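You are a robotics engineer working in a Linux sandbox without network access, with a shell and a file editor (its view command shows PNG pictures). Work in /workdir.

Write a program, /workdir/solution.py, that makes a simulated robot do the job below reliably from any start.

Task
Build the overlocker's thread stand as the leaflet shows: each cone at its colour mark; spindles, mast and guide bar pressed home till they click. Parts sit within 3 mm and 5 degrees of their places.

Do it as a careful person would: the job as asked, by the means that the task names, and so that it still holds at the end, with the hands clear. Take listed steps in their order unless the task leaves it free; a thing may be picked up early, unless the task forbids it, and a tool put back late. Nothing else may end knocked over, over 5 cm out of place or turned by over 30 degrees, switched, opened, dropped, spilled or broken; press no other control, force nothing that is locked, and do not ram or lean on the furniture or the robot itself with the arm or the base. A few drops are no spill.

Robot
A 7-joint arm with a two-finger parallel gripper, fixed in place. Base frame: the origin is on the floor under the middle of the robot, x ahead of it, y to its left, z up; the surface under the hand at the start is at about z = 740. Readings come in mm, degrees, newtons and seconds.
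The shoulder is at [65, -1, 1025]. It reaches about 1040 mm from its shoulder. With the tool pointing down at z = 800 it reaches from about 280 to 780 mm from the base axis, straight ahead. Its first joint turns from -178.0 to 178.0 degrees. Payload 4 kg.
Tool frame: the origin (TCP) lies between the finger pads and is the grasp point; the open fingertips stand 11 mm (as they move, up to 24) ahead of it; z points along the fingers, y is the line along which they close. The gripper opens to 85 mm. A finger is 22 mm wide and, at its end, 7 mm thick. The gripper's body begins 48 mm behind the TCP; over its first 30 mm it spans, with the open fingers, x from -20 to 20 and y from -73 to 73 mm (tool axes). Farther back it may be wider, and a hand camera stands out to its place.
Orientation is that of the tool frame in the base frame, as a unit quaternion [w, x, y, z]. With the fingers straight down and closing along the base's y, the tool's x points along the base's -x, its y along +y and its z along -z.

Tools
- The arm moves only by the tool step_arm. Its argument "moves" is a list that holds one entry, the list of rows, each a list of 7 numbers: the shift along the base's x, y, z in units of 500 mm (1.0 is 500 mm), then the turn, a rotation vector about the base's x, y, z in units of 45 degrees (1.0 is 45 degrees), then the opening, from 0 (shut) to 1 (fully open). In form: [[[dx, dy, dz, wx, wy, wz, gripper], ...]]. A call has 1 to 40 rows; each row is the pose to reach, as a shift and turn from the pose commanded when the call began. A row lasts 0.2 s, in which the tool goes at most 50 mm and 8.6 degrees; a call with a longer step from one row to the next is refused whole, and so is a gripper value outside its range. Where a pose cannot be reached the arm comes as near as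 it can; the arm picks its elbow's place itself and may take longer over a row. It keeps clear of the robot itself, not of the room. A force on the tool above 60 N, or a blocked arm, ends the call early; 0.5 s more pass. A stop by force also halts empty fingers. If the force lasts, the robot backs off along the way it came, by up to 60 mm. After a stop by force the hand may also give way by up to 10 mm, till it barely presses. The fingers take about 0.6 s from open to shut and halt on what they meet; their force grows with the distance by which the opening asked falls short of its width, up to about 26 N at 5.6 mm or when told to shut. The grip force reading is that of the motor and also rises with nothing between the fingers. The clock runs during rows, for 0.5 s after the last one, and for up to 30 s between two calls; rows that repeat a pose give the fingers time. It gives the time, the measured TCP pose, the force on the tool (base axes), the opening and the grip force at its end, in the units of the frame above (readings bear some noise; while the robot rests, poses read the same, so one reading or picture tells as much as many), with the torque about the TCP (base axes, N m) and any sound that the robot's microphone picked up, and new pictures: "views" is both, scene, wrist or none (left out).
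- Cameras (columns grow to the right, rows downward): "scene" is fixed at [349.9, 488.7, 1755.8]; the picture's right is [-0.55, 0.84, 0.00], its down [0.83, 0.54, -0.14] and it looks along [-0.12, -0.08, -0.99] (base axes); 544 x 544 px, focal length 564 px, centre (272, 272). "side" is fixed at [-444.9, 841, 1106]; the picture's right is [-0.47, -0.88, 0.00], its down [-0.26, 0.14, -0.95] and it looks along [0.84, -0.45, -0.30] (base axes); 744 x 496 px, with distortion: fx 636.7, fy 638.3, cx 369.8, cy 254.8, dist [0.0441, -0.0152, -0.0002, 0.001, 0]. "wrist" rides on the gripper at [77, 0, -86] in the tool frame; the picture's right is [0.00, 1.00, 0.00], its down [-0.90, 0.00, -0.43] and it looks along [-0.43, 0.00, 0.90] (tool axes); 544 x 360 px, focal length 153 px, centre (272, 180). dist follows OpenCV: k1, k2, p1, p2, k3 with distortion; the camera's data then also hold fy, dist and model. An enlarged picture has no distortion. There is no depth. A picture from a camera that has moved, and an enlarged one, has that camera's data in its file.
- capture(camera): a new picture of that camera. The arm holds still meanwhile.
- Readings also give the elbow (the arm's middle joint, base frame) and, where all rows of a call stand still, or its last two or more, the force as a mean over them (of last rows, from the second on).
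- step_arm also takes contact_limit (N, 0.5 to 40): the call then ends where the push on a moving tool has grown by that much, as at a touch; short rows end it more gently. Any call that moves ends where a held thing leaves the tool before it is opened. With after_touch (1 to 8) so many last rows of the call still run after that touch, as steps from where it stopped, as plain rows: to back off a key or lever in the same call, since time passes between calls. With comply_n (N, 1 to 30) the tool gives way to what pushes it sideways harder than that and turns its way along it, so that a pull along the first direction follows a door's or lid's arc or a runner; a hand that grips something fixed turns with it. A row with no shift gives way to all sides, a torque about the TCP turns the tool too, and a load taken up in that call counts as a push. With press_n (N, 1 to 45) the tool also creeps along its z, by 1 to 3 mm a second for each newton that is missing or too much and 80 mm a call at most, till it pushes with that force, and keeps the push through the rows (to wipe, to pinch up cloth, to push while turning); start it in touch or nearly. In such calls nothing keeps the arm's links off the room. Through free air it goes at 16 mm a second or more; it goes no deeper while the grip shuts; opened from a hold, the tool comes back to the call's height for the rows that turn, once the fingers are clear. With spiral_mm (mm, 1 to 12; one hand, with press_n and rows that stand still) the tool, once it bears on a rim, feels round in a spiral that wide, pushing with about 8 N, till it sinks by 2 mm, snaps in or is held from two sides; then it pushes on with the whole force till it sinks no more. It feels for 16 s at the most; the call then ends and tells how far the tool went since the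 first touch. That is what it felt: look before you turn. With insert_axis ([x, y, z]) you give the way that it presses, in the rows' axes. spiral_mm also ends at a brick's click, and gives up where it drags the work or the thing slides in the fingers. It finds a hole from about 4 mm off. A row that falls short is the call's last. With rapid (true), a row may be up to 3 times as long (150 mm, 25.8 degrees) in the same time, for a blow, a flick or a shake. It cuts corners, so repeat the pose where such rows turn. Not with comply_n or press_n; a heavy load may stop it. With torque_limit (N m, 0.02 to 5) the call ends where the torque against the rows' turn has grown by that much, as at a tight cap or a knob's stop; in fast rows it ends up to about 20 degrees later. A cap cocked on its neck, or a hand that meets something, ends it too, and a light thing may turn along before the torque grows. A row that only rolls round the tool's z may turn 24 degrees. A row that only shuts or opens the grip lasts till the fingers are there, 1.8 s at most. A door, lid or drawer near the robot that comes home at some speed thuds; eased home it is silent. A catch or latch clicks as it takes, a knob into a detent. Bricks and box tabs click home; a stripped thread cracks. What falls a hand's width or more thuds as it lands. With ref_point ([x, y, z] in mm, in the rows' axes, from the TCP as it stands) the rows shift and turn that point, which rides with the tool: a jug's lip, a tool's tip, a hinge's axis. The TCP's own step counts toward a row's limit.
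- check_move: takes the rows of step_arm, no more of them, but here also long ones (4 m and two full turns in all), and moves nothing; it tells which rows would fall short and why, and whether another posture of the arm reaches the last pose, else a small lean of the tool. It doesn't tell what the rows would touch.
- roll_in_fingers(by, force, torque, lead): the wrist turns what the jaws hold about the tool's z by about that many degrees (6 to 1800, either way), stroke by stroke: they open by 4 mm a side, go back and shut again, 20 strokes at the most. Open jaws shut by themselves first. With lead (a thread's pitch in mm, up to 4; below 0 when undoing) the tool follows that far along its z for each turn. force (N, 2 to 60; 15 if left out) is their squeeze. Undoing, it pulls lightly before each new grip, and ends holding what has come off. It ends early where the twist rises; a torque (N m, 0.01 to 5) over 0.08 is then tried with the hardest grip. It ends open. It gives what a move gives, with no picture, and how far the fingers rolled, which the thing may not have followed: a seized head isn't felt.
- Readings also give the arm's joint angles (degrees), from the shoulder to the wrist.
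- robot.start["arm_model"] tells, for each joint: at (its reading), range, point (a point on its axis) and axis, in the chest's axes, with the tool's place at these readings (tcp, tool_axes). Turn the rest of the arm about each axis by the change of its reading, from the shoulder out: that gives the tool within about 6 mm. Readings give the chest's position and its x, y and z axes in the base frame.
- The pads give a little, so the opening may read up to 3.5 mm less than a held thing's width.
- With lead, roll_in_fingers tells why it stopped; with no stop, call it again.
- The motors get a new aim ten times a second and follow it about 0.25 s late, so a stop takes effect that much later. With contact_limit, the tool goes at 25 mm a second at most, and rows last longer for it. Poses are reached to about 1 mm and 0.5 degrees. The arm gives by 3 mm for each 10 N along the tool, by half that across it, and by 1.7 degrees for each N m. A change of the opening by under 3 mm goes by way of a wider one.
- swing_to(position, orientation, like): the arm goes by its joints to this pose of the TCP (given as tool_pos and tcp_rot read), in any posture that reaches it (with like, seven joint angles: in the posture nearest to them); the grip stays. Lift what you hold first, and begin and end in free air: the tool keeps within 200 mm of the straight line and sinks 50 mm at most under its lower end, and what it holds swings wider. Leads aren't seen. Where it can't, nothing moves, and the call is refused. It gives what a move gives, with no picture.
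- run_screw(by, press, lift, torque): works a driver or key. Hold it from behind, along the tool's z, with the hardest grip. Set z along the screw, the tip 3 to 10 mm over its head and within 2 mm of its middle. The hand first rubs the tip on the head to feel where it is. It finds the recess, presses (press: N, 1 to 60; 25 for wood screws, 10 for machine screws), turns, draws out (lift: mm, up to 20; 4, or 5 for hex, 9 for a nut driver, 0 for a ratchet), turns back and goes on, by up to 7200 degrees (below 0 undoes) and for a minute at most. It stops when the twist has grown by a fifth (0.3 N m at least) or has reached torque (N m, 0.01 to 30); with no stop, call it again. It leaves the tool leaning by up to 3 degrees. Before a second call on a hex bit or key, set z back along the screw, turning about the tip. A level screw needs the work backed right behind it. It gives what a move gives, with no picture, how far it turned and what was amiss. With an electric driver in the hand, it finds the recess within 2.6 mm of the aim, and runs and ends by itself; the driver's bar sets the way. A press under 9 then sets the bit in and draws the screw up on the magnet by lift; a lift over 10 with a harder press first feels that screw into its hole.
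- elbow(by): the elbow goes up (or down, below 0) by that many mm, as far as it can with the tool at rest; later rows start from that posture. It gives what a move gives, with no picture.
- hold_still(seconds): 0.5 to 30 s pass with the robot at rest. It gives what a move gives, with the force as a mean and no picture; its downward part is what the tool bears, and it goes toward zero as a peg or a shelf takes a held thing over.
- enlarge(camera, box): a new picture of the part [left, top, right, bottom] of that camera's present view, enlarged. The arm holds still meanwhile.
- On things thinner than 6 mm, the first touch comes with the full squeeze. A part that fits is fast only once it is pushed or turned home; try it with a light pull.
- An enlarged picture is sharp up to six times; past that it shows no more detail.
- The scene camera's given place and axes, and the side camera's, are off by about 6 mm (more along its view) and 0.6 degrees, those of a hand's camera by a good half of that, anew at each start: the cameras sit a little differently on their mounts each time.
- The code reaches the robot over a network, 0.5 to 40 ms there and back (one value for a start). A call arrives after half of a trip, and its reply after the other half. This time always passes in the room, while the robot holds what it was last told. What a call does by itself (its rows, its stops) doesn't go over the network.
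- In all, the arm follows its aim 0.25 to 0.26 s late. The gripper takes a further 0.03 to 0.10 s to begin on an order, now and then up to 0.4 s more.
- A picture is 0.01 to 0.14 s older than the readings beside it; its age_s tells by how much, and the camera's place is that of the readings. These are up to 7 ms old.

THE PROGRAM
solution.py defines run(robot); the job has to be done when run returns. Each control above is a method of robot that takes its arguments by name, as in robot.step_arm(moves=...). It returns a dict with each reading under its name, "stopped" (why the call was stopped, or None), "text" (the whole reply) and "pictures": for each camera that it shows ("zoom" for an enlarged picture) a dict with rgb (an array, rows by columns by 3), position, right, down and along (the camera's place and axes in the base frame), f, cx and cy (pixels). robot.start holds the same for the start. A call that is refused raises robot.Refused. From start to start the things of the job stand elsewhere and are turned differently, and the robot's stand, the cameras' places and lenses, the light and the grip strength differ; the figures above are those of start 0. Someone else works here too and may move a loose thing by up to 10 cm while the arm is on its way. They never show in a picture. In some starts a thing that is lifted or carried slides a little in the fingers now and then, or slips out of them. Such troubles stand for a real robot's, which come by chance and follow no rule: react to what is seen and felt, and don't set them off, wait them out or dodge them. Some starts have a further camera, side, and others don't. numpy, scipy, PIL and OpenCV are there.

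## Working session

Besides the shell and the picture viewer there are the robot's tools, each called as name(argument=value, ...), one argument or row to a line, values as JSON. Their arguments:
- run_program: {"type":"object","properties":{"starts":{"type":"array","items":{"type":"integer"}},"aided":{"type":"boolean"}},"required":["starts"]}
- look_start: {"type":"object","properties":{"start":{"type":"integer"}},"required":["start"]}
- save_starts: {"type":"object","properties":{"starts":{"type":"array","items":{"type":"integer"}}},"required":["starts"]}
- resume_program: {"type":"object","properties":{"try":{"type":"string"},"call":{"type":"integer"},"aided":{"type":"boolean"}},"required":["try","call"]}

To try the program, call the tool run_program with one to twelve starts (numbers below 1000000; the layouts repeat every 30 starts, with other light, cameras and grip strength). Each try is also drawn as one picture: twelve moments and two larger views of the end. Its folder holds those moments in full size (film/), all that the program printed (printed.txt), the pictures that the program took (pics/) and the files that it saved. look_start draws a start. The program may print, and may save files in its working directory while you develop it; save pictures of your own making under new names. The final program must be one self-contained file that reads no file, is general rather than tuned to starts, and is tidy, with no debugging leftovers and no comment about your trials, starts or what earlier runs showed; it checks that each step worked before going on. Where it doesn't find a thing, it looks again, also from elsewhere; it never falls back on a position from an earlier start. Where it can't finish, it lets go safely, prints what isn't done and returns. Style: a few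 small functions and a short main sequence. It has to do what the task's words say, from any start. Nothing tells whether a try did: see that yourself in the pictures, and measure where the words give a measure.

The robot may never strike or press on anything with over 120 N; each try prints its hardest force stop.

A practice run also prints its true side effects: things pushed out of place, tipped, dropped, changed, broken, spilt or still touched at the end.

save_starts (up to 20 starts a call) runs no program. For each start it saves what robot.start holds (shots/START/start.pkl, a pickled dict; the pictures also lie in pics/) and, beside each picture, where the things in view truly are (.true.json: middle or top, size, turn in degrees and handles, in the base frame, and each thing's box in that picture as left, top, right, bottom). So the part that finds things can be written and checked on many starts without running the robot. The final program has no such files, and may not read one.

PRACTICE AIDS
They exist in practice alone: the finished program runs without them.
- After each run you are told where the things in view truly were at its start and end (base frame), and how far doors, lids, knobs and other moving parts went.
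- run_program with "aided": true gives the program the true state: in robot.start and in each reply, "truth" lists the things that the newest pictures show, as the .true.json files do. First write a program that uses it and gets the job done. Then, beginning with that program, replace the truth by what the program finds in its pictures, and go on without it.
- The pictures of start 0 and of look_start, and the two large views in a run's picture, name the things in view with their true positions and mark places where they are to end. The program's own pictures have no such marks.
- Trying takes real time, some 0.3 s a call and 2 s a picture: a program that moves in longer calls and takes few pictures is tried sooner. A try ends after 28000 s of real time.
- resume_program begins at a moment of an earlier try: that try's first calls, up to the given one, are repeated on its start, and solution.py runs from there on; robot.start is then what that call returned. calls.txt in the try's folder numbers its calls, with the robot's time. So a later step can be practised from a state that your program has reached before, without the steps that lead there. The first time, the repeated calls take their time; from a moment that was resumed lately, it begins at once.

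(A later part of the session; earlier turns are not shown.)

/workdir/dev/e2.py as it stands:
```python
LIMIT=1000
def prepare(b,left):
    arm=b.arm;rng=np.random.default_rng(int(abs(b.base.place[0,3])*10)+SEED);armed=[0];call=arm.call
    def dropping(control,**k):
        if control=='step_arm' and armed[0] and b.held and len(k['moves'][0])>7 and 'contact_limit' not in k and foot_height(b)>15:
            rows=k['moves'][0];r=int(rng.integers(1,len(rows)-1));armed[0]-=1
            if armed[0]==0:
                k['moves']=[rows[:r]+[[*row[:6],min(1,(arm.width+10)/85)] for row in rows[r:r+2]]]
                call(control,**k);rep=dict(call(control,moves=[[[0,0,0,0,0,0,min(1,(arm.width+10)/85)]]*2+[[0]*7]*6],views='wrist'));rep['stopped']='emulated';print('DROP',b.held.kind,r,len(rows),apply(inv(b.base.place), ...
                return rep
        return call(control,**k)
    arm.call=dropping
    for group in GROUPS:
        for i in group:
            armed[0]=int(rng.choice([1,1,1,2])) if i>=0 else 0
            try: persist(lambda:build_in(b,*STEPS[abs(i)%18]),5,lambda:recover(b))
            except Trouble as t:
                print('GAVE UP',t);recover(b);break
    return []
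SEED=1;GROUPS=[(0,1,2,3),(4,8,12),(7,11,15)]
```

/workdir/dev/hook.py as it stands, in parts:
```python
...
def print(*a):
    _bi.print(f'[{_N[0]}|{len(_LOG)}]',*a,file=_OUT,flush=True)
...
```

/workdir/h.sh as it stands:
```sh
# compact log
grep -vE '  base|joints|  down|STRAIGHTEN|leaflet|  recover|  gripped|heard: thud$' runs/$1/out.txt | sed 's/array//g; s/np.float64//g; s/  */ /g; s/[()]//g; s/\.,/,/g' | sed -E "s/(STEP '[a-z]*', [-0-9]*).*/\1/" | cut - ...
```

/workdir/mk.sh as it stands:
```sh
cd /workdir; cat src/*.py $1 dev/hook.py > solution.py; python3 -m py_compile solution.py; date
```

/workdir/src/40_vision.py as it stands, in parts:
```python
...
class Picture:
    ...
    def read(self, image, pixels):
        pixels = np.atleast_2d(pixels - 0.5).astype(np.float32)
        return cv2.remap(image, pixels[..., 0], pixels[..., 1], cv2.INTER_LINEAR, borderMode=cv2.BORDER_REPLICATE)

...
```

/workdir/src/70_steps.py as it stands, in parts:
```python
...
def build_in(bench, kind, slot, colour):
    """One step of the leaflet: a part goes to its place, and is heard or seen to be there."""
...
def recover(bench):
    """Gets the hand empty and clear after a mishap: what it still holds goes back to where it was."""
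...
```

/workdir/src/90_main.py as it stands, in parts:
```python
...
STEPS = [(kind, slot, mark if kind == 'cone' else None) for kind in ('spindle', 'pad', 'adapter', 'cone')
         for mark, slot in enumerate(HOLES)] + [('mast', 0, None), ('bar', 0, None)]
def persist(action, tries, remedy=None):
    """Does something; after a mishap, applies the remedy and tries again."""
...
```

```bash
cd /workdir; grep -E -A2 'SWING' runs/026_start1[35]/out.txt | grep -E 'SWING|REFUSED' | cut -c1-130; cp -r src dev/src_026; python3 - <<'E'
s=open('/workdir/dev/e2.py').read()
s=s[:s.index('    for group in GROUPS')]+'''    dead=set()
    for i,step in enumerate(STEPS):
        if step[1] in dead: continue
        armed[0]=int(rng.choice([1,1,1,2])) if i in DROPS else 0
        try: persist(lambda:build_in(b,*step),5,lambda:recover(b))
        except Trouble as t:
            print('GAVE UP',t);recover(b);dead.add(step[1])
    return []
SEED=2;DROPS=range(2,18)
'''
open('/workdir/dev/e6.py','w').write(s.replace('LIMIT=1000','LIMIT=1700'))
E
sh mk.sh dev/e6.py
```

```text
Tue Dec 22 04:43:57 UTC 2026
```

run_program(
  starts=[1,18],
  aided=true,
)

```text
start 1: the program ran to its end; ended at 5513 s after 1701 calls; force stops 0; side effects: ts red on the floor; ts red was dropped, not set down; ts yellow was dropped, not set down; ts black was dropped, not set down; picture: runs/027_start1/film.png
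truly, at the start (base frame, mm): thread stand base middle [397.0, 618.0, 752.0], turned -45.0 degrees; felt pad middle [48.0, 710.0, 744.0], turned 84.0 degrees; cone adapter middle [228.0, 651.0, 757.0], turned -151.0 degrees; yellow thread cone middle [505.0, 408.0, 794.0], turned 160.0 degrees; felt pad middle [117.0, 630.0, 744.0], turned -10.0 degrees; cone adapter middle [284.0, 605.0, 757.0], turned 121.0 degrees; red thread cone middle [170.0, 809.0, 794.0], turned -107.0 degrees; felt pad middle [117.0, 753.0, 744.0], turned 135.0 degrees; cone adapter middle [326.0, 552.0, 757.0], turned 161.0 degrees; black thread cone middle [225.0, 741.0, 794.0], turned 134.0 degrees; felt pad middle [171.0, 693.0, 744.0], turned 122.0 degrees; cone adapter middle [436.0, 462.0, 757.0], turned -81.0 degrees; white thread cone middle [572.0, 477.0, 794.0], turned 46.0 degrees; spindle middle [415.0, 329.0, 781.0], turned 135.0 degrees; spindle middle [449.0, 363.0, 781.0], turned 135.0 degrees; spindle middle [449.0, 295.0, 781.0], turned 135.0 degrees
truly, at the end (base frame, mm): thread stand base middle [397.0, 618.0, 752.0], turned -45.0 degrees; felt pad middle [362.0, 655.0, 768.0], turned -12.0 degrees; cone adapter middle [432.0, 582.0, 789.0], turned -172.0 degrees; yellow thread cone middle [312.0, 709.0, 826.0], turned 158.0 degrees; felt pad middle [310.0, 707.0, 768.0], turned -36.0 degrees; cone adapter middle [362.0, 653.0, 789.0], turned 72.0 degrees; red thread cone middle [-203.0, 843.0, 23.0], turned -103.0 degrees; felt pad middle [278.0, 671.0, 761.0], turned 135.0 degrees; cone adapter middle [311.0, 519.0, 757.0], turned 47.0 degrees; black thread cone middle [284.0, 559.0, 768.0], turned -32.0 degrees; felt pad middle [433.0, 582.0, 768.0],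 turned 162.0 degrees; cone adapter middle [311.0, 707.0, 789.0], turned -59.0 degrees; white thread cone middle [572.0, 477.0, 794.0], turned 46.0 degrees; spindle middle [310.0, 707.0, 789.0], turned 137.0 degrees; spindle middle [362.0, 654.0, 789.0], turned 137.0 degrees; spindle middle [449.0, 287.0, 789.0], turned 147.0 degrees
CRASH olution.py", line 447, in call
    return getattr(self.robot, control)(**arguments)
           ~~~~~~~~~~~~~~~~~~~~~~~~~~~~^^^^^^^^^^^^^
  File "solution.py", line 1601, in g
    if _N[0]>LIMIT: raise RuntimeError('watchdog')
                    ^^^^^^^^^^^^^^^^^^^^^^^^^^^^^^
RuntimeError: watchdog

start 18: the program ran to its end; ended at 4603 s after 1701 calls; force stops 0; side effects: none; picture: runs/027_start18/film.png
truly, at the start (base frame, mm): thread stand base middle [724.0, 156.0, 752.0], turned -92.0 degrees; felt pad middle [502.0, 370.0, 744.0], turned 157.0 degrees; cone adapter middle [634.0, 294.0, 757.0], turned 90.0 degrees; yellow thread cone middle [633.0, -141.0, 794.0], turned 44.0 degrees; felt pad middle [824.0, 429.0, 744.0], turned 115.0 degrees; cone adapter middle [625.0, 149.0, 757.0], turned 75.0 degrees; red thread cone middle [669.0, 468.0, 794.0], turned 98.0 degrees; felt pad middle [509.0, 502.0, 744.0], turned 142.0 degrees; cone adapter middle [630.0, -12.0, 757.0], turned 117.0 degrees; black thread cone middle [643.0, 372.0, 794.0], turned 81.0 degrees; felt pad middle [599.0, 448.0, 744.0], turned -91.0 degrees; cone adapter middle [813.0, -185.0, 757.0], turned 75.0 degrees; white thread cone middle [703.0, -63.0, 794.0], turned -91.0 degrees; spindle middle [526.0, -61.0, 781.0], turned 90.0 degrees; spindle middle [574.0, -61.0, 781.0], turned 90.0 degrees; spindle middle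 [526.0, -109.0, 781.0], turned 90.0 degrees
truly, at the end (base frame, mm): thread stand base middle [724.0, 156.0, 752.0], turned -92.0 degrees; felt pad middle [727.0, 205.0, 768.0], turned 129.0 degrees; cone adapter middle [719.0, 33.0, 789.0], turned -134.0 degrees; yellow thread cone middle [728.0, 281.0, 826.0], turned 57.0 degrees; felt pad middle [719.0, 31.0, 768.0], turned 98.0 degrees; cone adapter middle [726.0, 207.0, 789.0], turned 58.0 degrees; red thread cone middle [419.0, 418.0, 762.0], turned -75.0 degrees; felt pad middle [729.0, 280.0, 768.0], turned -110.0 degrees; cone adapter middle [722.0, 107.0, 789.0], turned -42.0 degrees; black thread cone middle [503.0, 419.0, 765.0], turned -84.0 degrees; felt pad middle [722.0, 106.0, 768.0], turned -108.0 degrees; cone adapter middle [729.0, 281.0, 789.0], turned 87.0 degrees; white thread cone middle [703.0, -63.0, 794.0], turned -91.0 degrees; spindle middle [729.0, 280.0, 789.0], turned 95.0 degrees; spindle middle [726.0, 206.0, 789.0], turned 94.0 degrees; spindle middle [722.0, 106.0, 789.0], turned 91.0 degrees
CRASH olution.py", line 447, in call
    return getattr(self.robot, control)(**arguments)
           ~~~~~~~~~~~~~~~~~~~~~~~~~~~~^^^^^^^^^^^^^
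  File "solution.py", line 1601, in g
    if _N[0]>LIMIT: raise RuntimeError('watchdog')
                    ^^^^^^^^^^^^^^^^^^^^^^^^^^^^^^
RuntimeError: watchdog
```

```bash
cd /workdir; cat > k.sh <<'E'
# very compact log of a drop test
W=${W:-150} sh h.sh $1 | grep -vE 'suspects \[\]|\] aim [a-z]* [01]\.|\] press|heard: snap|resting|\] set down|\] seat|truth after|fingers are empty' | grep -vE '\] hold .*[0-9] $' | awk '{k=$0; sub(/^[^ ]* /,"",k); if (k ~ /^STEP/) {if (k==last) next; last=k}; print}' | sed -E 's/\.[0-9]+//g' | sed -n "${2:-1},${3:-999}p"
E
grep -cE 'DROP' runs/027*/out.txt; grep -E 'GAVE|Stopped|built|Error' runs/027*/out.txt; sh k.sh 027_start1 | grep -v suspects
```

```text
runs/027_start1/out.txt:8
runs/027_start18/out.txt:11
runs/027_start1/out.txt:[727|235] GAVE UP the hand has no room to take the spindle
runs/027_start1/out.txt:[1363|421] GAVE UP no loose cone is to be seen
runs/027_start1/out.txt:    if _N[0]>LIMIT: raise RuntimeError('watchdog')
runs/027_start1/out.txt:RuntimeError: watchdog
runs/027_start18/out.txt:[1046|245] GAVE UP no loose cone is to be seen
runs/027_start18/out.txt:    if _N[0]>LIMIT: raise RuntimeError('watchdog')
runs/027_start18/out.txt:RuntimeError: watchdog
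[33|11] STEP 'spindle', -124
[33|11] pick spindle [ 217 -191 41. ] tilt 15 twist 0 w 10 14 room 12
[59|16] STEP 'spindle', -50
[59|16] pick spindle [ 217 -144 41. ] tilt 15 twist 0 w 10 14 room 12
[89|21] STEP 'spindle', 50
[89|21] pick spindle [ 265 -192 41. ] tilt 15 twist 0 w 10 14 room 29
[104|23] DROP spindle 2 13 [ 263 -195 205]
[158|39] pick spindle [ 264 -144 41. ] tilt 15 twist 0 w 10 14 room 35
[187|44] STEP 'spindle', 124
[321|91] TROUBLE no loose spindle is to be seen
[389|114] examine [-111 -1 28 ] 85 90 0 True
[461|138] TROUBLE no loose spindle is to be seen
[511|155] examine [-158 -4 20] 86 89 0 False
[535|163] examine [-389 -35 66] 1 100 0 False
[591|185] TROUBLE no loose spindle is to be seen
[669|216] examine [-391 -32 49] 0 116 0 False
[689|222] examine [-369 -15 -4] 93 -90 0 False
[689|222] examine [-364 -25 43] 14 -69 0 False
[701|226] examine [-399 -19 43] 1 -85 0 False
[725|235] TROUBLE the hand has no room to take the spindle
[727|235] TROUBLE the hand has no room to take the spindle
[727|235] GAVE UP the hand has no room to take the spindle
[729|235] STEP 'pad', -124
[731|235] pick pad [-293 -104 4. ] tilt 15 twist 0 w 54 14 room 16
[748|238] DROP pad 6 10 [-121 -3 165]
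[762|243] examine [-120 -45 23] 55 -90 0 True
[762|243] pick pad [-205 -190 4. ] tilt 15 twist 0 w 54 14 room 16
[795|249] STEP 'pad', -50
[795|249] pick pad [-310 -185 4. ] tilt 15 twist 0 w 54 14 room 16
[810|251] DROP pad 9 23 [-209 -154 165]
[820|255] examine [-232 -157 8] 9 -99 0 True
[820|255] pick pad [-232 -157 8] tilt 21 twist -1 w 54 14 room 11
[833|257] !! step_arm stopped in row 5: the held thing left the tool; the commanded pose is now the measured one
[843|261] examine [-235 -149 8] 10 -110 0 True
[843|261] pick pad [-235 -149 8] tilt 24 twist -31 w 54 14 room 13
[869|267] STEP 'pad', 50
[897|278] examine [-213 -107 3] 0 -148 0 True
[897|278] pick pad [-213 -107 4. ] tilt 15 twist 15 w 54 14 room 10
[912|280] DROP pad 4 17 [-146 -109 164]
[924|284] examine [-186 -109 3 ] 0 -29 0 True
[924|284] pick pad [-186 -109 4. ] tilt 15 twist -75 w 54 14 room 9
[951|290] STEP 'adapter', -124
[951|290] pick adapter [ -3 -95 17. ] tilt 10 twist 0 w 38 14 room 11
[964|292] DROP adapter 5 12 [ -63 -101 164]
[974|296] examine [ 8 -129 17] 105 174 0 True
[974|296] pick adapter [-70 -89 17. ] tilt 10 twist 15 w 38 14 room 13
[976|297] TROUBLE the adapter is no longer where it was
[978|297] pick adapter [138 -81 17. ] tilt 10 twist -30 w 38 14 room 13
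[1005|303] STEP 'adapter', -50
[1005|303] pick adapter [-80 -86 17. ] tilt 15 twist 30 w 38 14 room 9
[1032|309] STEP 'adapter', 50
[1032|309] pick adapter [-135 -93 17. ] tilt 15 twist -15 w 38 14 room 12
[1059|315] STEP 'cone', -124
[1059|315] pick cone [225 -71 54. ] tilt 15 twist 0 w 44 14 room 66
[1076|318] DROP cone 8 10 [-123 -3 196]
[1086|322] examine [-123 1 86] 0 101 0 True
[1116|335] examine [-123 0 86] 0 78 0 True
[1136|344] STEP 'cone', -50
[1136|344] pick cone [-295 -28 54. ] tilt 30 twist 15 w 44 14 room 17
[1151|346] DROP cone 5 20 [-248 -52 252]
[1211|367] TROUBLE no loose cone is to be seen
[1263|385] TROUBLE no loose cone is to be seen
[1313|403] TROUBLE no loose cone is to be seen
[1363|421] TROUBLE no loose cone is to be seen
[1363|421] GAVE UP no loose cone is to be seen
[1365|421] STEP 'cone', 50
[1367|421] pick cone [-208 -36 54. ] tilt 20 twist -15 w 44 14 room 10
[1382|423] DROP cone 9 20 [-77 -73 250]
[1394|427] examine [ -37 -122 28] 86 -79 0 False
[1428|441] examine [ -37 -122 28] 85 -79 0 False
[1498|473] examine [ -38 -122 28] 86 -80 0 False
[1630|528] examine [ -37 -122 28 ] 87 -80 0 False
[1648|534] examine [ -37 -122 29] 85 -80 0 False
[1678|545] examine [ -37 -121 28] 86 -80 0 False
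[1684|548] examine [ -37 -122 28] 87 -79 0 False
[1701|555] Traceback most recent call last:
 File "solution.py", line 1625, in run
 try: _run_Robrobot
 ~~~~^^^^^^^^^^^^^
 File "solution.py", line 1554, in run
 left = preparebench, left #dbg
 File "solution.py", line 1584, in prepare
 try: persistlambda:build_inb,*step,5,lambda:recoverb
 ~~~~~~~^^^^^^^^^^^^^^^^^^^^^^^^^^^^^^^^^^^^^^^^^^^^^^
 File "solution.py", line 1527, in persist
 return action
 File "solution.py", line 1584, in <lambda>
 try: persistlambda:build_inb,*step,5,lambda:recoverb
 ~~~~~~~~^^^^^^^^^
 File "solution.py", line 1484, in build_in
 thing = nextt for t in bench.findwanted if not clicks and sits_att, wanted.place, None
 ~~~~~~~~~~^^^^^^^^
 File "solution.py", line 926, in find
 seen += self.examinesuspect
 ~~~~~~~~~~~~^^^^^^^^^
 File "solution.py", line 869, in examine
 pictures.appendself.arm.lookpoint + circlesize / 2 + 25, 0[:, 0]
 ~~~~~~~~~~~~~^^^^^^^^^^^^^^^^^^^^^^^^^^^^^^^^^^^^^^^^
 File "solution.py", line 1609, in _look2
 p=_lookself,*a,**k; f=_sys._getframe1; b=f.f_locals.get'bench' or f.f_locals.get'b' or f.f_locals.get'self'
 File "solution.py", line 523, in look
 reply = self.call'enlarge', camera='wrist', box=[intv for v in *middle - half, *middle + half]
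 File "solution.py", line 1578, in dropping
 return callcontrol,**k
 File "solution.py", line 447, in call
 return getattrself.robot, control**arguments
 ~~~~~~~~~~~~~~~~~~~~~~~~~~~~^^^^^^^^^^^^^
 File "solution.py", line 1601, in g
 if _N[0]>LIMIT: raise RuntimeError'watchdog'
 ^^^^^^^^^^^^^^^^^^^^^^^^^^^^^^
RuntimeError: watchdog
```

```bash
cd /workdir; sed -i 's/sed -E .s\/\\.\[0-9\]+\/\/g./sed -E "s\/([0-9]{2})\\.[0-9]+\/\\1\/g"/' k.sh; sh k.sh 027_start18 | grep -v suspects | sed '/Traceback/,$d' | cut -c1-120; sh h.sh 027_start1 | grep -E 'examine|resting' | tail -4; sh h.sh 027_start1 | sed -n '/DROP spindle/,$p' | head -14
```

```text
[35|11] STEP 'spindle', -124
[35|11] pick spindle [ 224 -189 41. ] tilt 15 twist 0 w 10 14 room 12
[65|16] STEP 'spindle', -50
[65|16] pick spindle [ 222 -142 41. ] tilt 15 twist 0 w 10 14 room 12
[90|21] STEP 'spindle', 50
[90|21] pick spindle [ 272 -188 41. ] tilt 15 twist 0 w 10 14 room 28
[107|24] DROP spindle 9 11 [ 88 -2.07 120]
[119|28] examine [89 2.5 63] 1.4 -95 0.73 True
[119|28] pick spindle [89 2.45 60 ] tilt 15 twist 0 w 10 14 room 31
[136|32] hold [-3.21 0.33 3.23] [-0.01 1.21 -0. ] 0.63 0.71 10 SLID
[153|33] STEP 'spindle', 124
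[153|33] pick spindle [ 269 -139 41. ] tilt 15 twist 0 w 10 14 room 28
[168|35] DROP spindle 11 13 [ 122 -102 200]
[182|39] examine [124 -96 37] 0.2 -41 0.67 True
[182|39] pick spindle [124 -96 36 ] tilt 15 twist 0 w 10 14 room 12
[199|43] hold [-2.57 0.23 1.98] [-0.08 0.79 -0.02] 0.56 0.69 10 SLID
[213|44] STEP 'pad', -124
[213|44] pick pad [-337 -227 4. ] tilt 15 twist 0 w 54 14 room 16
[230|47] DROP pad 3 11 [-122 -65 164]
[244|51] examine [-106 -51. 19] 39 -90 0.93 True
[244|51] pick pad [-106 -51. 19] tilt -23 twist 139 w 54 14 room 12
[272|57] STEP 'pad', -50
[272|57] pick pad [-204 -229 4. ] tilt 15 twist 0 w 54 14 room 16
[299|63] STEP 'pad', 50
[299|63] pick pad [-287 -136 4. ] tilt 15 twist -45 w 54 14 room 13
[313|65] DROP pad 8 18 [-119 -122 165]
[325|69] examine [-158 -128 3.32] 0.5 176 0.88 True
[325|69] pick pad [-158 -128 4. ] tilt 15 twist -30 w 54 14 room 6
[352|75] STEP 'pad', 124
[352|75] ASIDE cone 1 [-254 -227 0. ] 0 -79
[354|75] pick cone [-308 -67 54. ] tilt 15 twist 0 w 44 14 room 32
[368|77] DROP cone 4 15 [-289 -124 221]
[370|77] pick pad [-276 89 4. ] tilt 50 twist -30 w 54 7 room 6
[397|83] STEP 'adapter', -124
[399|83] pick adapter [171 -85 17. ] tilt 15 twist 0 w 38 14 room 13
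[414|85] DROP adapter 4 18 [122 -92 163]
[428|89] examine [136 -86 15] 106 -178 0.84 True
[428|89] pick adapter [335 104 17. ] tilt 15 twist 0 w 38 14 room 10
[464|95] STEP 'adapter', -50
[466|95] pick adapter [ 10 -99 17. ] tilt 15 twist 0 w 38 14 room 13
[492|101] STEP 'adapter', 50
[492|101] pick adapter [-132 -92 17. ] tilt 15 twist 0 w 38 14 room 12
[507|103] DROP adapter 5 11 [-40 -98 164]
[521|107] examine [ 16 -114 15] 105 -175 0.88 True
[521|107] ASIDE adapter None [-225. -234 9.5 ] 30 93
[521|107] pick adapter [135 -87 17] tilt -30 twist 87 w 38 14 room 7
[557|114] examine [-224 -231 16] 0.2 20 0.94 True
[557|114] pick adapter [-224 -231 17. ] tilt 15 twist 0 w 38 14 room 13
[583|120] STEP 'adapter', 124
[583|120] ASIDE adapter None [-225 -234 9.5 ] 30 93
[583|120] pick adapter [ 15 -113 17] tilt -30 twist 76 w 38 7 room 3
[619|127] examine [-228 -239 16] 0.1 -26 0.94 True
[619|127] pick adapter [-228 -240 17. ] tilt 15 twist 0 w 38 14 room 13
[634|129] DROP adapter 1 18 [-224 -240 165]
[648|133] examine [-241 -218 15] 105 -87 0.87 True
[648|133] ASIDE adapter None [-225 -234 9.5 ] 30 93
[648|133] pick adapter [-241 -218 17] tilt -20 twist 139 w 38 14 room 31
[685|140] examine [-225 -231 16] 0.2 -4 0.95 True
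[685|140] pick adapter [-225 -231 17. ] tilt 15 twist 0 w 38 14 room 13
[711|146] STEP 'cone', -124
[711|146] pick cone [300 -79 54. ] tilt 15 twist 0 w 44 14 room 40
[726|148] DROP cone 5 19 [195 -89 220]
[740|152] examine [262 -82 53] 0.3 0 0.68 True
[740|152] pick cone [262 -82 54. ] tilt 15 twist 0 w 44 14 room 31
[767|158] STEP 'cone', -50
[781|162] examine [-307 -71 53 ] 0.5 85 0.85 True
[781|162] pick cone [-307 -71 54. ] tilt 20 twist 0 w 44 14 room 24
[796|164] DROP cone 9 20 [-175 -91 253]
[868|188] TROUBLE no loose cone is to be seen
[934|209] TROUBLE no loose cone is to be seen
[990|227] TROUBLE no loose cone is to be seen
[1046|245] TROUBLE no loose cone is to be seen
[1046|245] GAVE UP no loose cone is to be seen
[1048|245] STEP 'cone', 50
[1050|245] pick cone [-212 -89 54. ] tilt 15 twist 0 w 44 14 room 43
[1054|247] aim cone 0 [0. 0. 0.]
[1054|247] TROUBLE the cone is no longer where it was
[1170|285] examine [-254 -17 26] 91 119 0.67 True
[1222|306] ASIDE cone 2 [-257 -173 26] 94 -87
[1222|306] pick cone [-254 -18 22] tilt 30 twist -6 w 44 14 room 30
[1237|308] DROP cone 3 30 [-253 -35 218]
[1421|377] examine [-255 -33 25] 91 114 0.7 True
[1487|398] ASIDE cone 2 [-257 -173 26] 94 -87
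[1487|398] pick cone [-254 -34 22] tilt 15 twist -11 w 44 14 room 40
[1503|401] hold [ 1.18 -0.19 -5.43] [ 0.03 -3.88 -0.06] 0.27 0.46 45 SLID
[1533|408] examine [-254 -231 25] 91 -87 0.72 True
[1615|435] pick cone [-254 -231 22] tilt -30 twist 136 w 44 14 room 43
[1619|437] aim cone 0 [0. 0. 0.]
[1619|437] TROUBLE the cone is no longer where it was
[1648|447] examine [-254 -231 25] 90 -87 0.74 True
[1684|548] examine [ -37.68 -122.39 28.53] 87.2 -79 0.72 False
[1684|548] resting 0.39 0.98 [ -37.9 -123.31 22.79] 12.1
 seen += self.examinesuspect
 File "solution.py", line 869, in examine
[104|23] DROP spindle 2 13 [ 263.73 -195.35 205.09]
[104|23] TROUBLE the fingers are empty
[106|23] truth after spindle ['spindle', [-124, -0, 48.], 0, 'spindle', [-50, -1, 48.], 0, 'spindle', [ 271, -199, 48.], 15]
[106|23] STEP 'spindle', 50
[108|24] suspects [[ 410, -283, 6.], 92, 0.52]
[120|28] suspects []
[124|29] suspects []
[126|30] suspects []
[130|31] suspects []
[132|32] suspects []
[136|33] suspects []
[140|34] suspects []
[142|35] suspects []
[146|36] suspects []
```

```bash
cd /workdir && ls && wc -l src/* && cat final.sh mk.sh k.sh
```

```text
__pycache__
dev
final.sh
g.sh
h.sh
k.sh
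lay.py
mk.sh
pics
runs
shots
solution.py
src
start0
   69 src/10_geometry.py
   96 src/20_shapes.py
   45 src/30_hand.py
  204 src/40_vision.py
  113 src/50_arm.py
  525 src/60_bench.py
  462 src/70_steps.py
   53 src/90_main.py
 1567 total
# builds the final solution.py: the source without its logging lines
cd /workdir; cat src/*.py | grep -v '#dbg' | python3 -c "import sys; print(sys.stdin.read().rstrip())" > ${1:-solution.py}; python3 -m py_compile ${1:-solution.py}; awk 'length>120' ${1:-solution.py}; wc -l ${1:-solution.py}; date
cd /workdir; cat src/*.py $1 dev/hook.py > solution.py; python3 -m py_compile solution.py; date
# very compact log of a drop test
W=${W:-150} sh h.sh $1 | grep -vE 'suspects \[\]|\] aim [a-z]* [01]\.|\] press|heard: snap|resting|\] set down|\] seat|truth after|fingers are empty' | grep -vE '\] hold .*[0-9] $' | awk '{k=$0; sub(/^[^ ]* /,"",k); if (k ~ /^STEP/) {if (k==last) next; last=k}; print}' | sed -E "s/([0-9]{2})\.[0-9]+/\1/g" | sed -n "${2:-1},${3:-999}p"
```

```bash
cd /workdir && cat src/10_geometry.py src/2*.py
```

```text
"""Builds the overlocker's thread stand: spindles, felt pads, adapters, cones, mast, guide bar.

Lengths are in mm, angles in degrees, poses are 4 x 4 matrices in the robot's base frame.
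Parts are found by matching the edges of their shapes in the hand camera's pictures.
"""
import contextlib
import copy
import functools
import itertools
from dataclasses import dataclass

import cv2
import numpy as np
from scipy import fft, ndimage
from scipy.spatial.transform import Rotation

TABLE = 740
X, Y, Z = np.eye(3)
inv, norm = np.linalg.inv, np.linalg.norm


class Trouble(Exception):
    """A step did not work out."""


# ---------------------------------------------------------------- geometry

def pose(place=(0, 0, 0), turn=(0, 0, 0)):
    """The pose with that origin and rotation vector."""
    T = np.eye(4)
    T[:3, :3] = Rotation.from_rotvec(np.array(turn, float), degrees=True).as_matrix()
    T[:3, 3] = place
    return T


def apply(T, points):
    return np.asarray(points, float) @ T[:3, :3].T + T[:3, 3]


def rotvec(T):
    return Rotation.from_matrix(T[:3, :3]).as_rotvec(degrees=True)


def bearing(v):
    return np.degrees(np.arctan2(v[1], v[0]))


def wrap(angle):
    return (angle + 180) % 360 - 180


def unit(v):
    return v / np.maximum(norm(v, axis=-1, keepdims=True), 1e-9)


def lean(T):
    """The angle between a pose's z axis and the vertical."""
    return np.degrees(np.arccos(np.clip(T[2, 2], -1, 1)))


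def raised(T, by):
    return pose(by * Z) @ T


def tipped(place, toward, angle):
    """The pose whose z axis leans by that angle toward a bearing, with its x axis level."""
    return pose(place, (toward - 90) * Z) @ pose(turn=-angle * X)


# ---------------------------------------------------------------- shapes
# An edge is a row of (point, tangent, normal of one face, normal of the other face).

def circle(r, z, faces=((0, 1), (0, 1)), x=0, y=0):
    """A level rim; its faces' normals are given as (outward, upward)."""
    a = np.linspace(0, 2 * np.pi, int(20 + 1.5 * r), endpoint=False)
    out = np.c_[np.cos(a), np.sin(a), 0 * a]
    return np.stack([out * r + (x, y, z), np.cross(Z, out)] + [out * s + Z * u for s, u in faces], 1)


def line(a, b, faces=(Z, Z), spacing=8):
    a, b = np.array(a, float), np.array(b, float)
    count = int(6 + norm(b - a) / spacing)
    return np.array([[a + (b - a) * t, unit(b - a), *faces] for t in (np.arange(count) + 1) / (count + 1)])


def rectangle(w, d, z, x=0, y=0, normal=Z):
    corners = [(x + i * w / 2, y + j * d / 2, z) for i, j in ((-1, -1), (1, -1), (1, 1), (-1, 1))]
    return np.vstack([line(corners[k - 1], corners[k], (normal, normal)) for k in range(4)])


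def cuboid(w, d, h, spacing=8):
    size, edges = np.array([w, d, h]) / 2, []
    for (a, b, c), i, j in itertools.product(((X, Y, Z), (Y, Z, X), (Z, X, Y)), (-1, 1), (-1, 1)):
        middle = (i * b + j * c) * size + h / 2 * Z
        edges.append(line(middle - a * size, middle + a * size, (i * b, j * c), spacing))
    return np.vstack(edges)


class Shape:
    """A part in its own frame: origin in the middle of its foot, z up as it stands when built in."""

    def __init__(self, size, edges, flanks=()):
        self.size, self.edges, self.round = np.array(size, float), np.vstack(edges), len(flanks) > 0
        self.flanks = np.array([(r0 + (r1 - r0) * t, z0 + (z1 - z0) * t, (r1 - r0) / (z1 - z0), side)
                                for r0, z0, r1, z1 in flanks for side in (-1, 1)
                                for t in np.linspace(0.1, 0.9, int(3 + (z1 - z0) / 4))]).reshape(-1, 4)

    def outline(self, eye):
        """Points and tangents of the edges and silhouettes that face an eye in the part's frame."""
        points, tangents = self.edges[:, 0], self.edges[:, 1]
        facing = (np.einsum('nkj,nj->nk', self.edges[:, 2:], unit(eye - points)) > 0.03).any(1)
        r, z, slope, side = self.flanks.T
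        cos = (r + slope * (eye[2] - z)) / max(norm(eye[:2]), 1e-6)
        a = np.arctan2(eye[1], eye[0]) + side * np.arccos(np.clip(cos, -1, 1))
        out, seen = np.c_[np.cos(a), np.sin(a), 0 * a], abs(cos) < 0.9
        return (np.vstack([points[facing], (out * r[:, None] + Z * z[:, None])[seen]]),
                np.vstack([tangents[facing], unit(out * slope[:, None] + Z)[seen]]))

    def corners(self):
        return np.array(list(itertools.product((-0.5, 0.5), (-0.5, 0.5), (0, 1)))) * self.size

    def skin(self):
        """Points all over its surface."""
        if not self.round:
            return box_points([self.corners()[[0, -1]]])
        return np.vstack([self.edges[:, 0]] + [circle(r, z)[::3, 0] for r, z, *_ in self.flanks[::2]])

    def bottom(self, place):
        return apply(place, self.skin())[:, 2].min()

    def rest(self, angle):
        """The pose in which it rests on the level with its top tipped by that angle toward y."""
        place = tipped((0, 0, 0), 90, angle)
        return raised(place, -self.bottom(place))

    def end_for_end(self):
        return pose(self.size[2] * Z, 180 * X)


TOP, SIDE, FOOT, UNDER = ((0, 1), (1, 0)), ((1, 0), (1, 0)), ((0, -1), (1, 0)), ((0, -1), (0, -1))
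HOLES = (-124, -50, 50, 124)
BASE_TOP, MARK_Y = 24, -34.2
SHAPES = {
    'base': Shape((320, 80, BASE_TOP),
                  [rectangle(320, 80, BASE_TOP), rectangle(14.4, 10.4, BASE_TOP)]
                  + [circle(5.2, BASE_TOP, x=x) for x in HOLES]
                  + [rectangle(40, 10, BASE_TOP + 0.3, x, MARK_Y) for x in HOLES]),
    'leaflet': Shape((427, 3, 298), [line(a, b, (-Y, -Y)) for a, b in itertools.pairwise(
        ((-213.5, 0, 298), (-213.5, 0, 0), (213.5, 0, 0), (213.5, 0, 298)))]),
    'block': Shape((80, 80, 22), [rectangle(80, 80, 22)]
                   + [circle(6, 22, x=x, y=y) for x in (-24, 24) for y in (-24, 24)]),
    'spindle': Shape((10, 10, 74), [circle(4.05, 73.7, TOP), circle(4.9, 0.3, SIDE), circle(4.05, 0.3, UNDER)],
                     [(5, 1, 5, 70)]),
    'pad': Shape((54, 54, 8), [circle(27, 8, TOP), circle(27, 0, FOOT), circle(6, 7)], [(27, 0, 27, 8)]),
    'adapter': Shape((38, 38, 34),
                     [circle(12.5, 34, TOP), circle(5.5, 34), circle(19, 0, FOOT), circle(5.5, 0, UNDER)],
                     [(19, 0, 19, 13), (19, 13, 12.5, 34)]),
    'cone': Shape((52, 52, 108), [circle(12.3, 108, TOP), circle(6.9, 108), circle(19.6, 98, SIDE),
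                                  circle(25, 0, FOOT)], [(26, 10, 19.5, 97)]),
    'mast': Shape((14, 10, 250), [cuboid(14, 10, 250, spacing=40)]),
    'bar': Shape((280, 18, 20), [cuboid(280, 18, 10), rectangle(32, 18, 19.5)]
                 + [circle(6.3, 10.3, x=x) for x in HOLES]),
}
```

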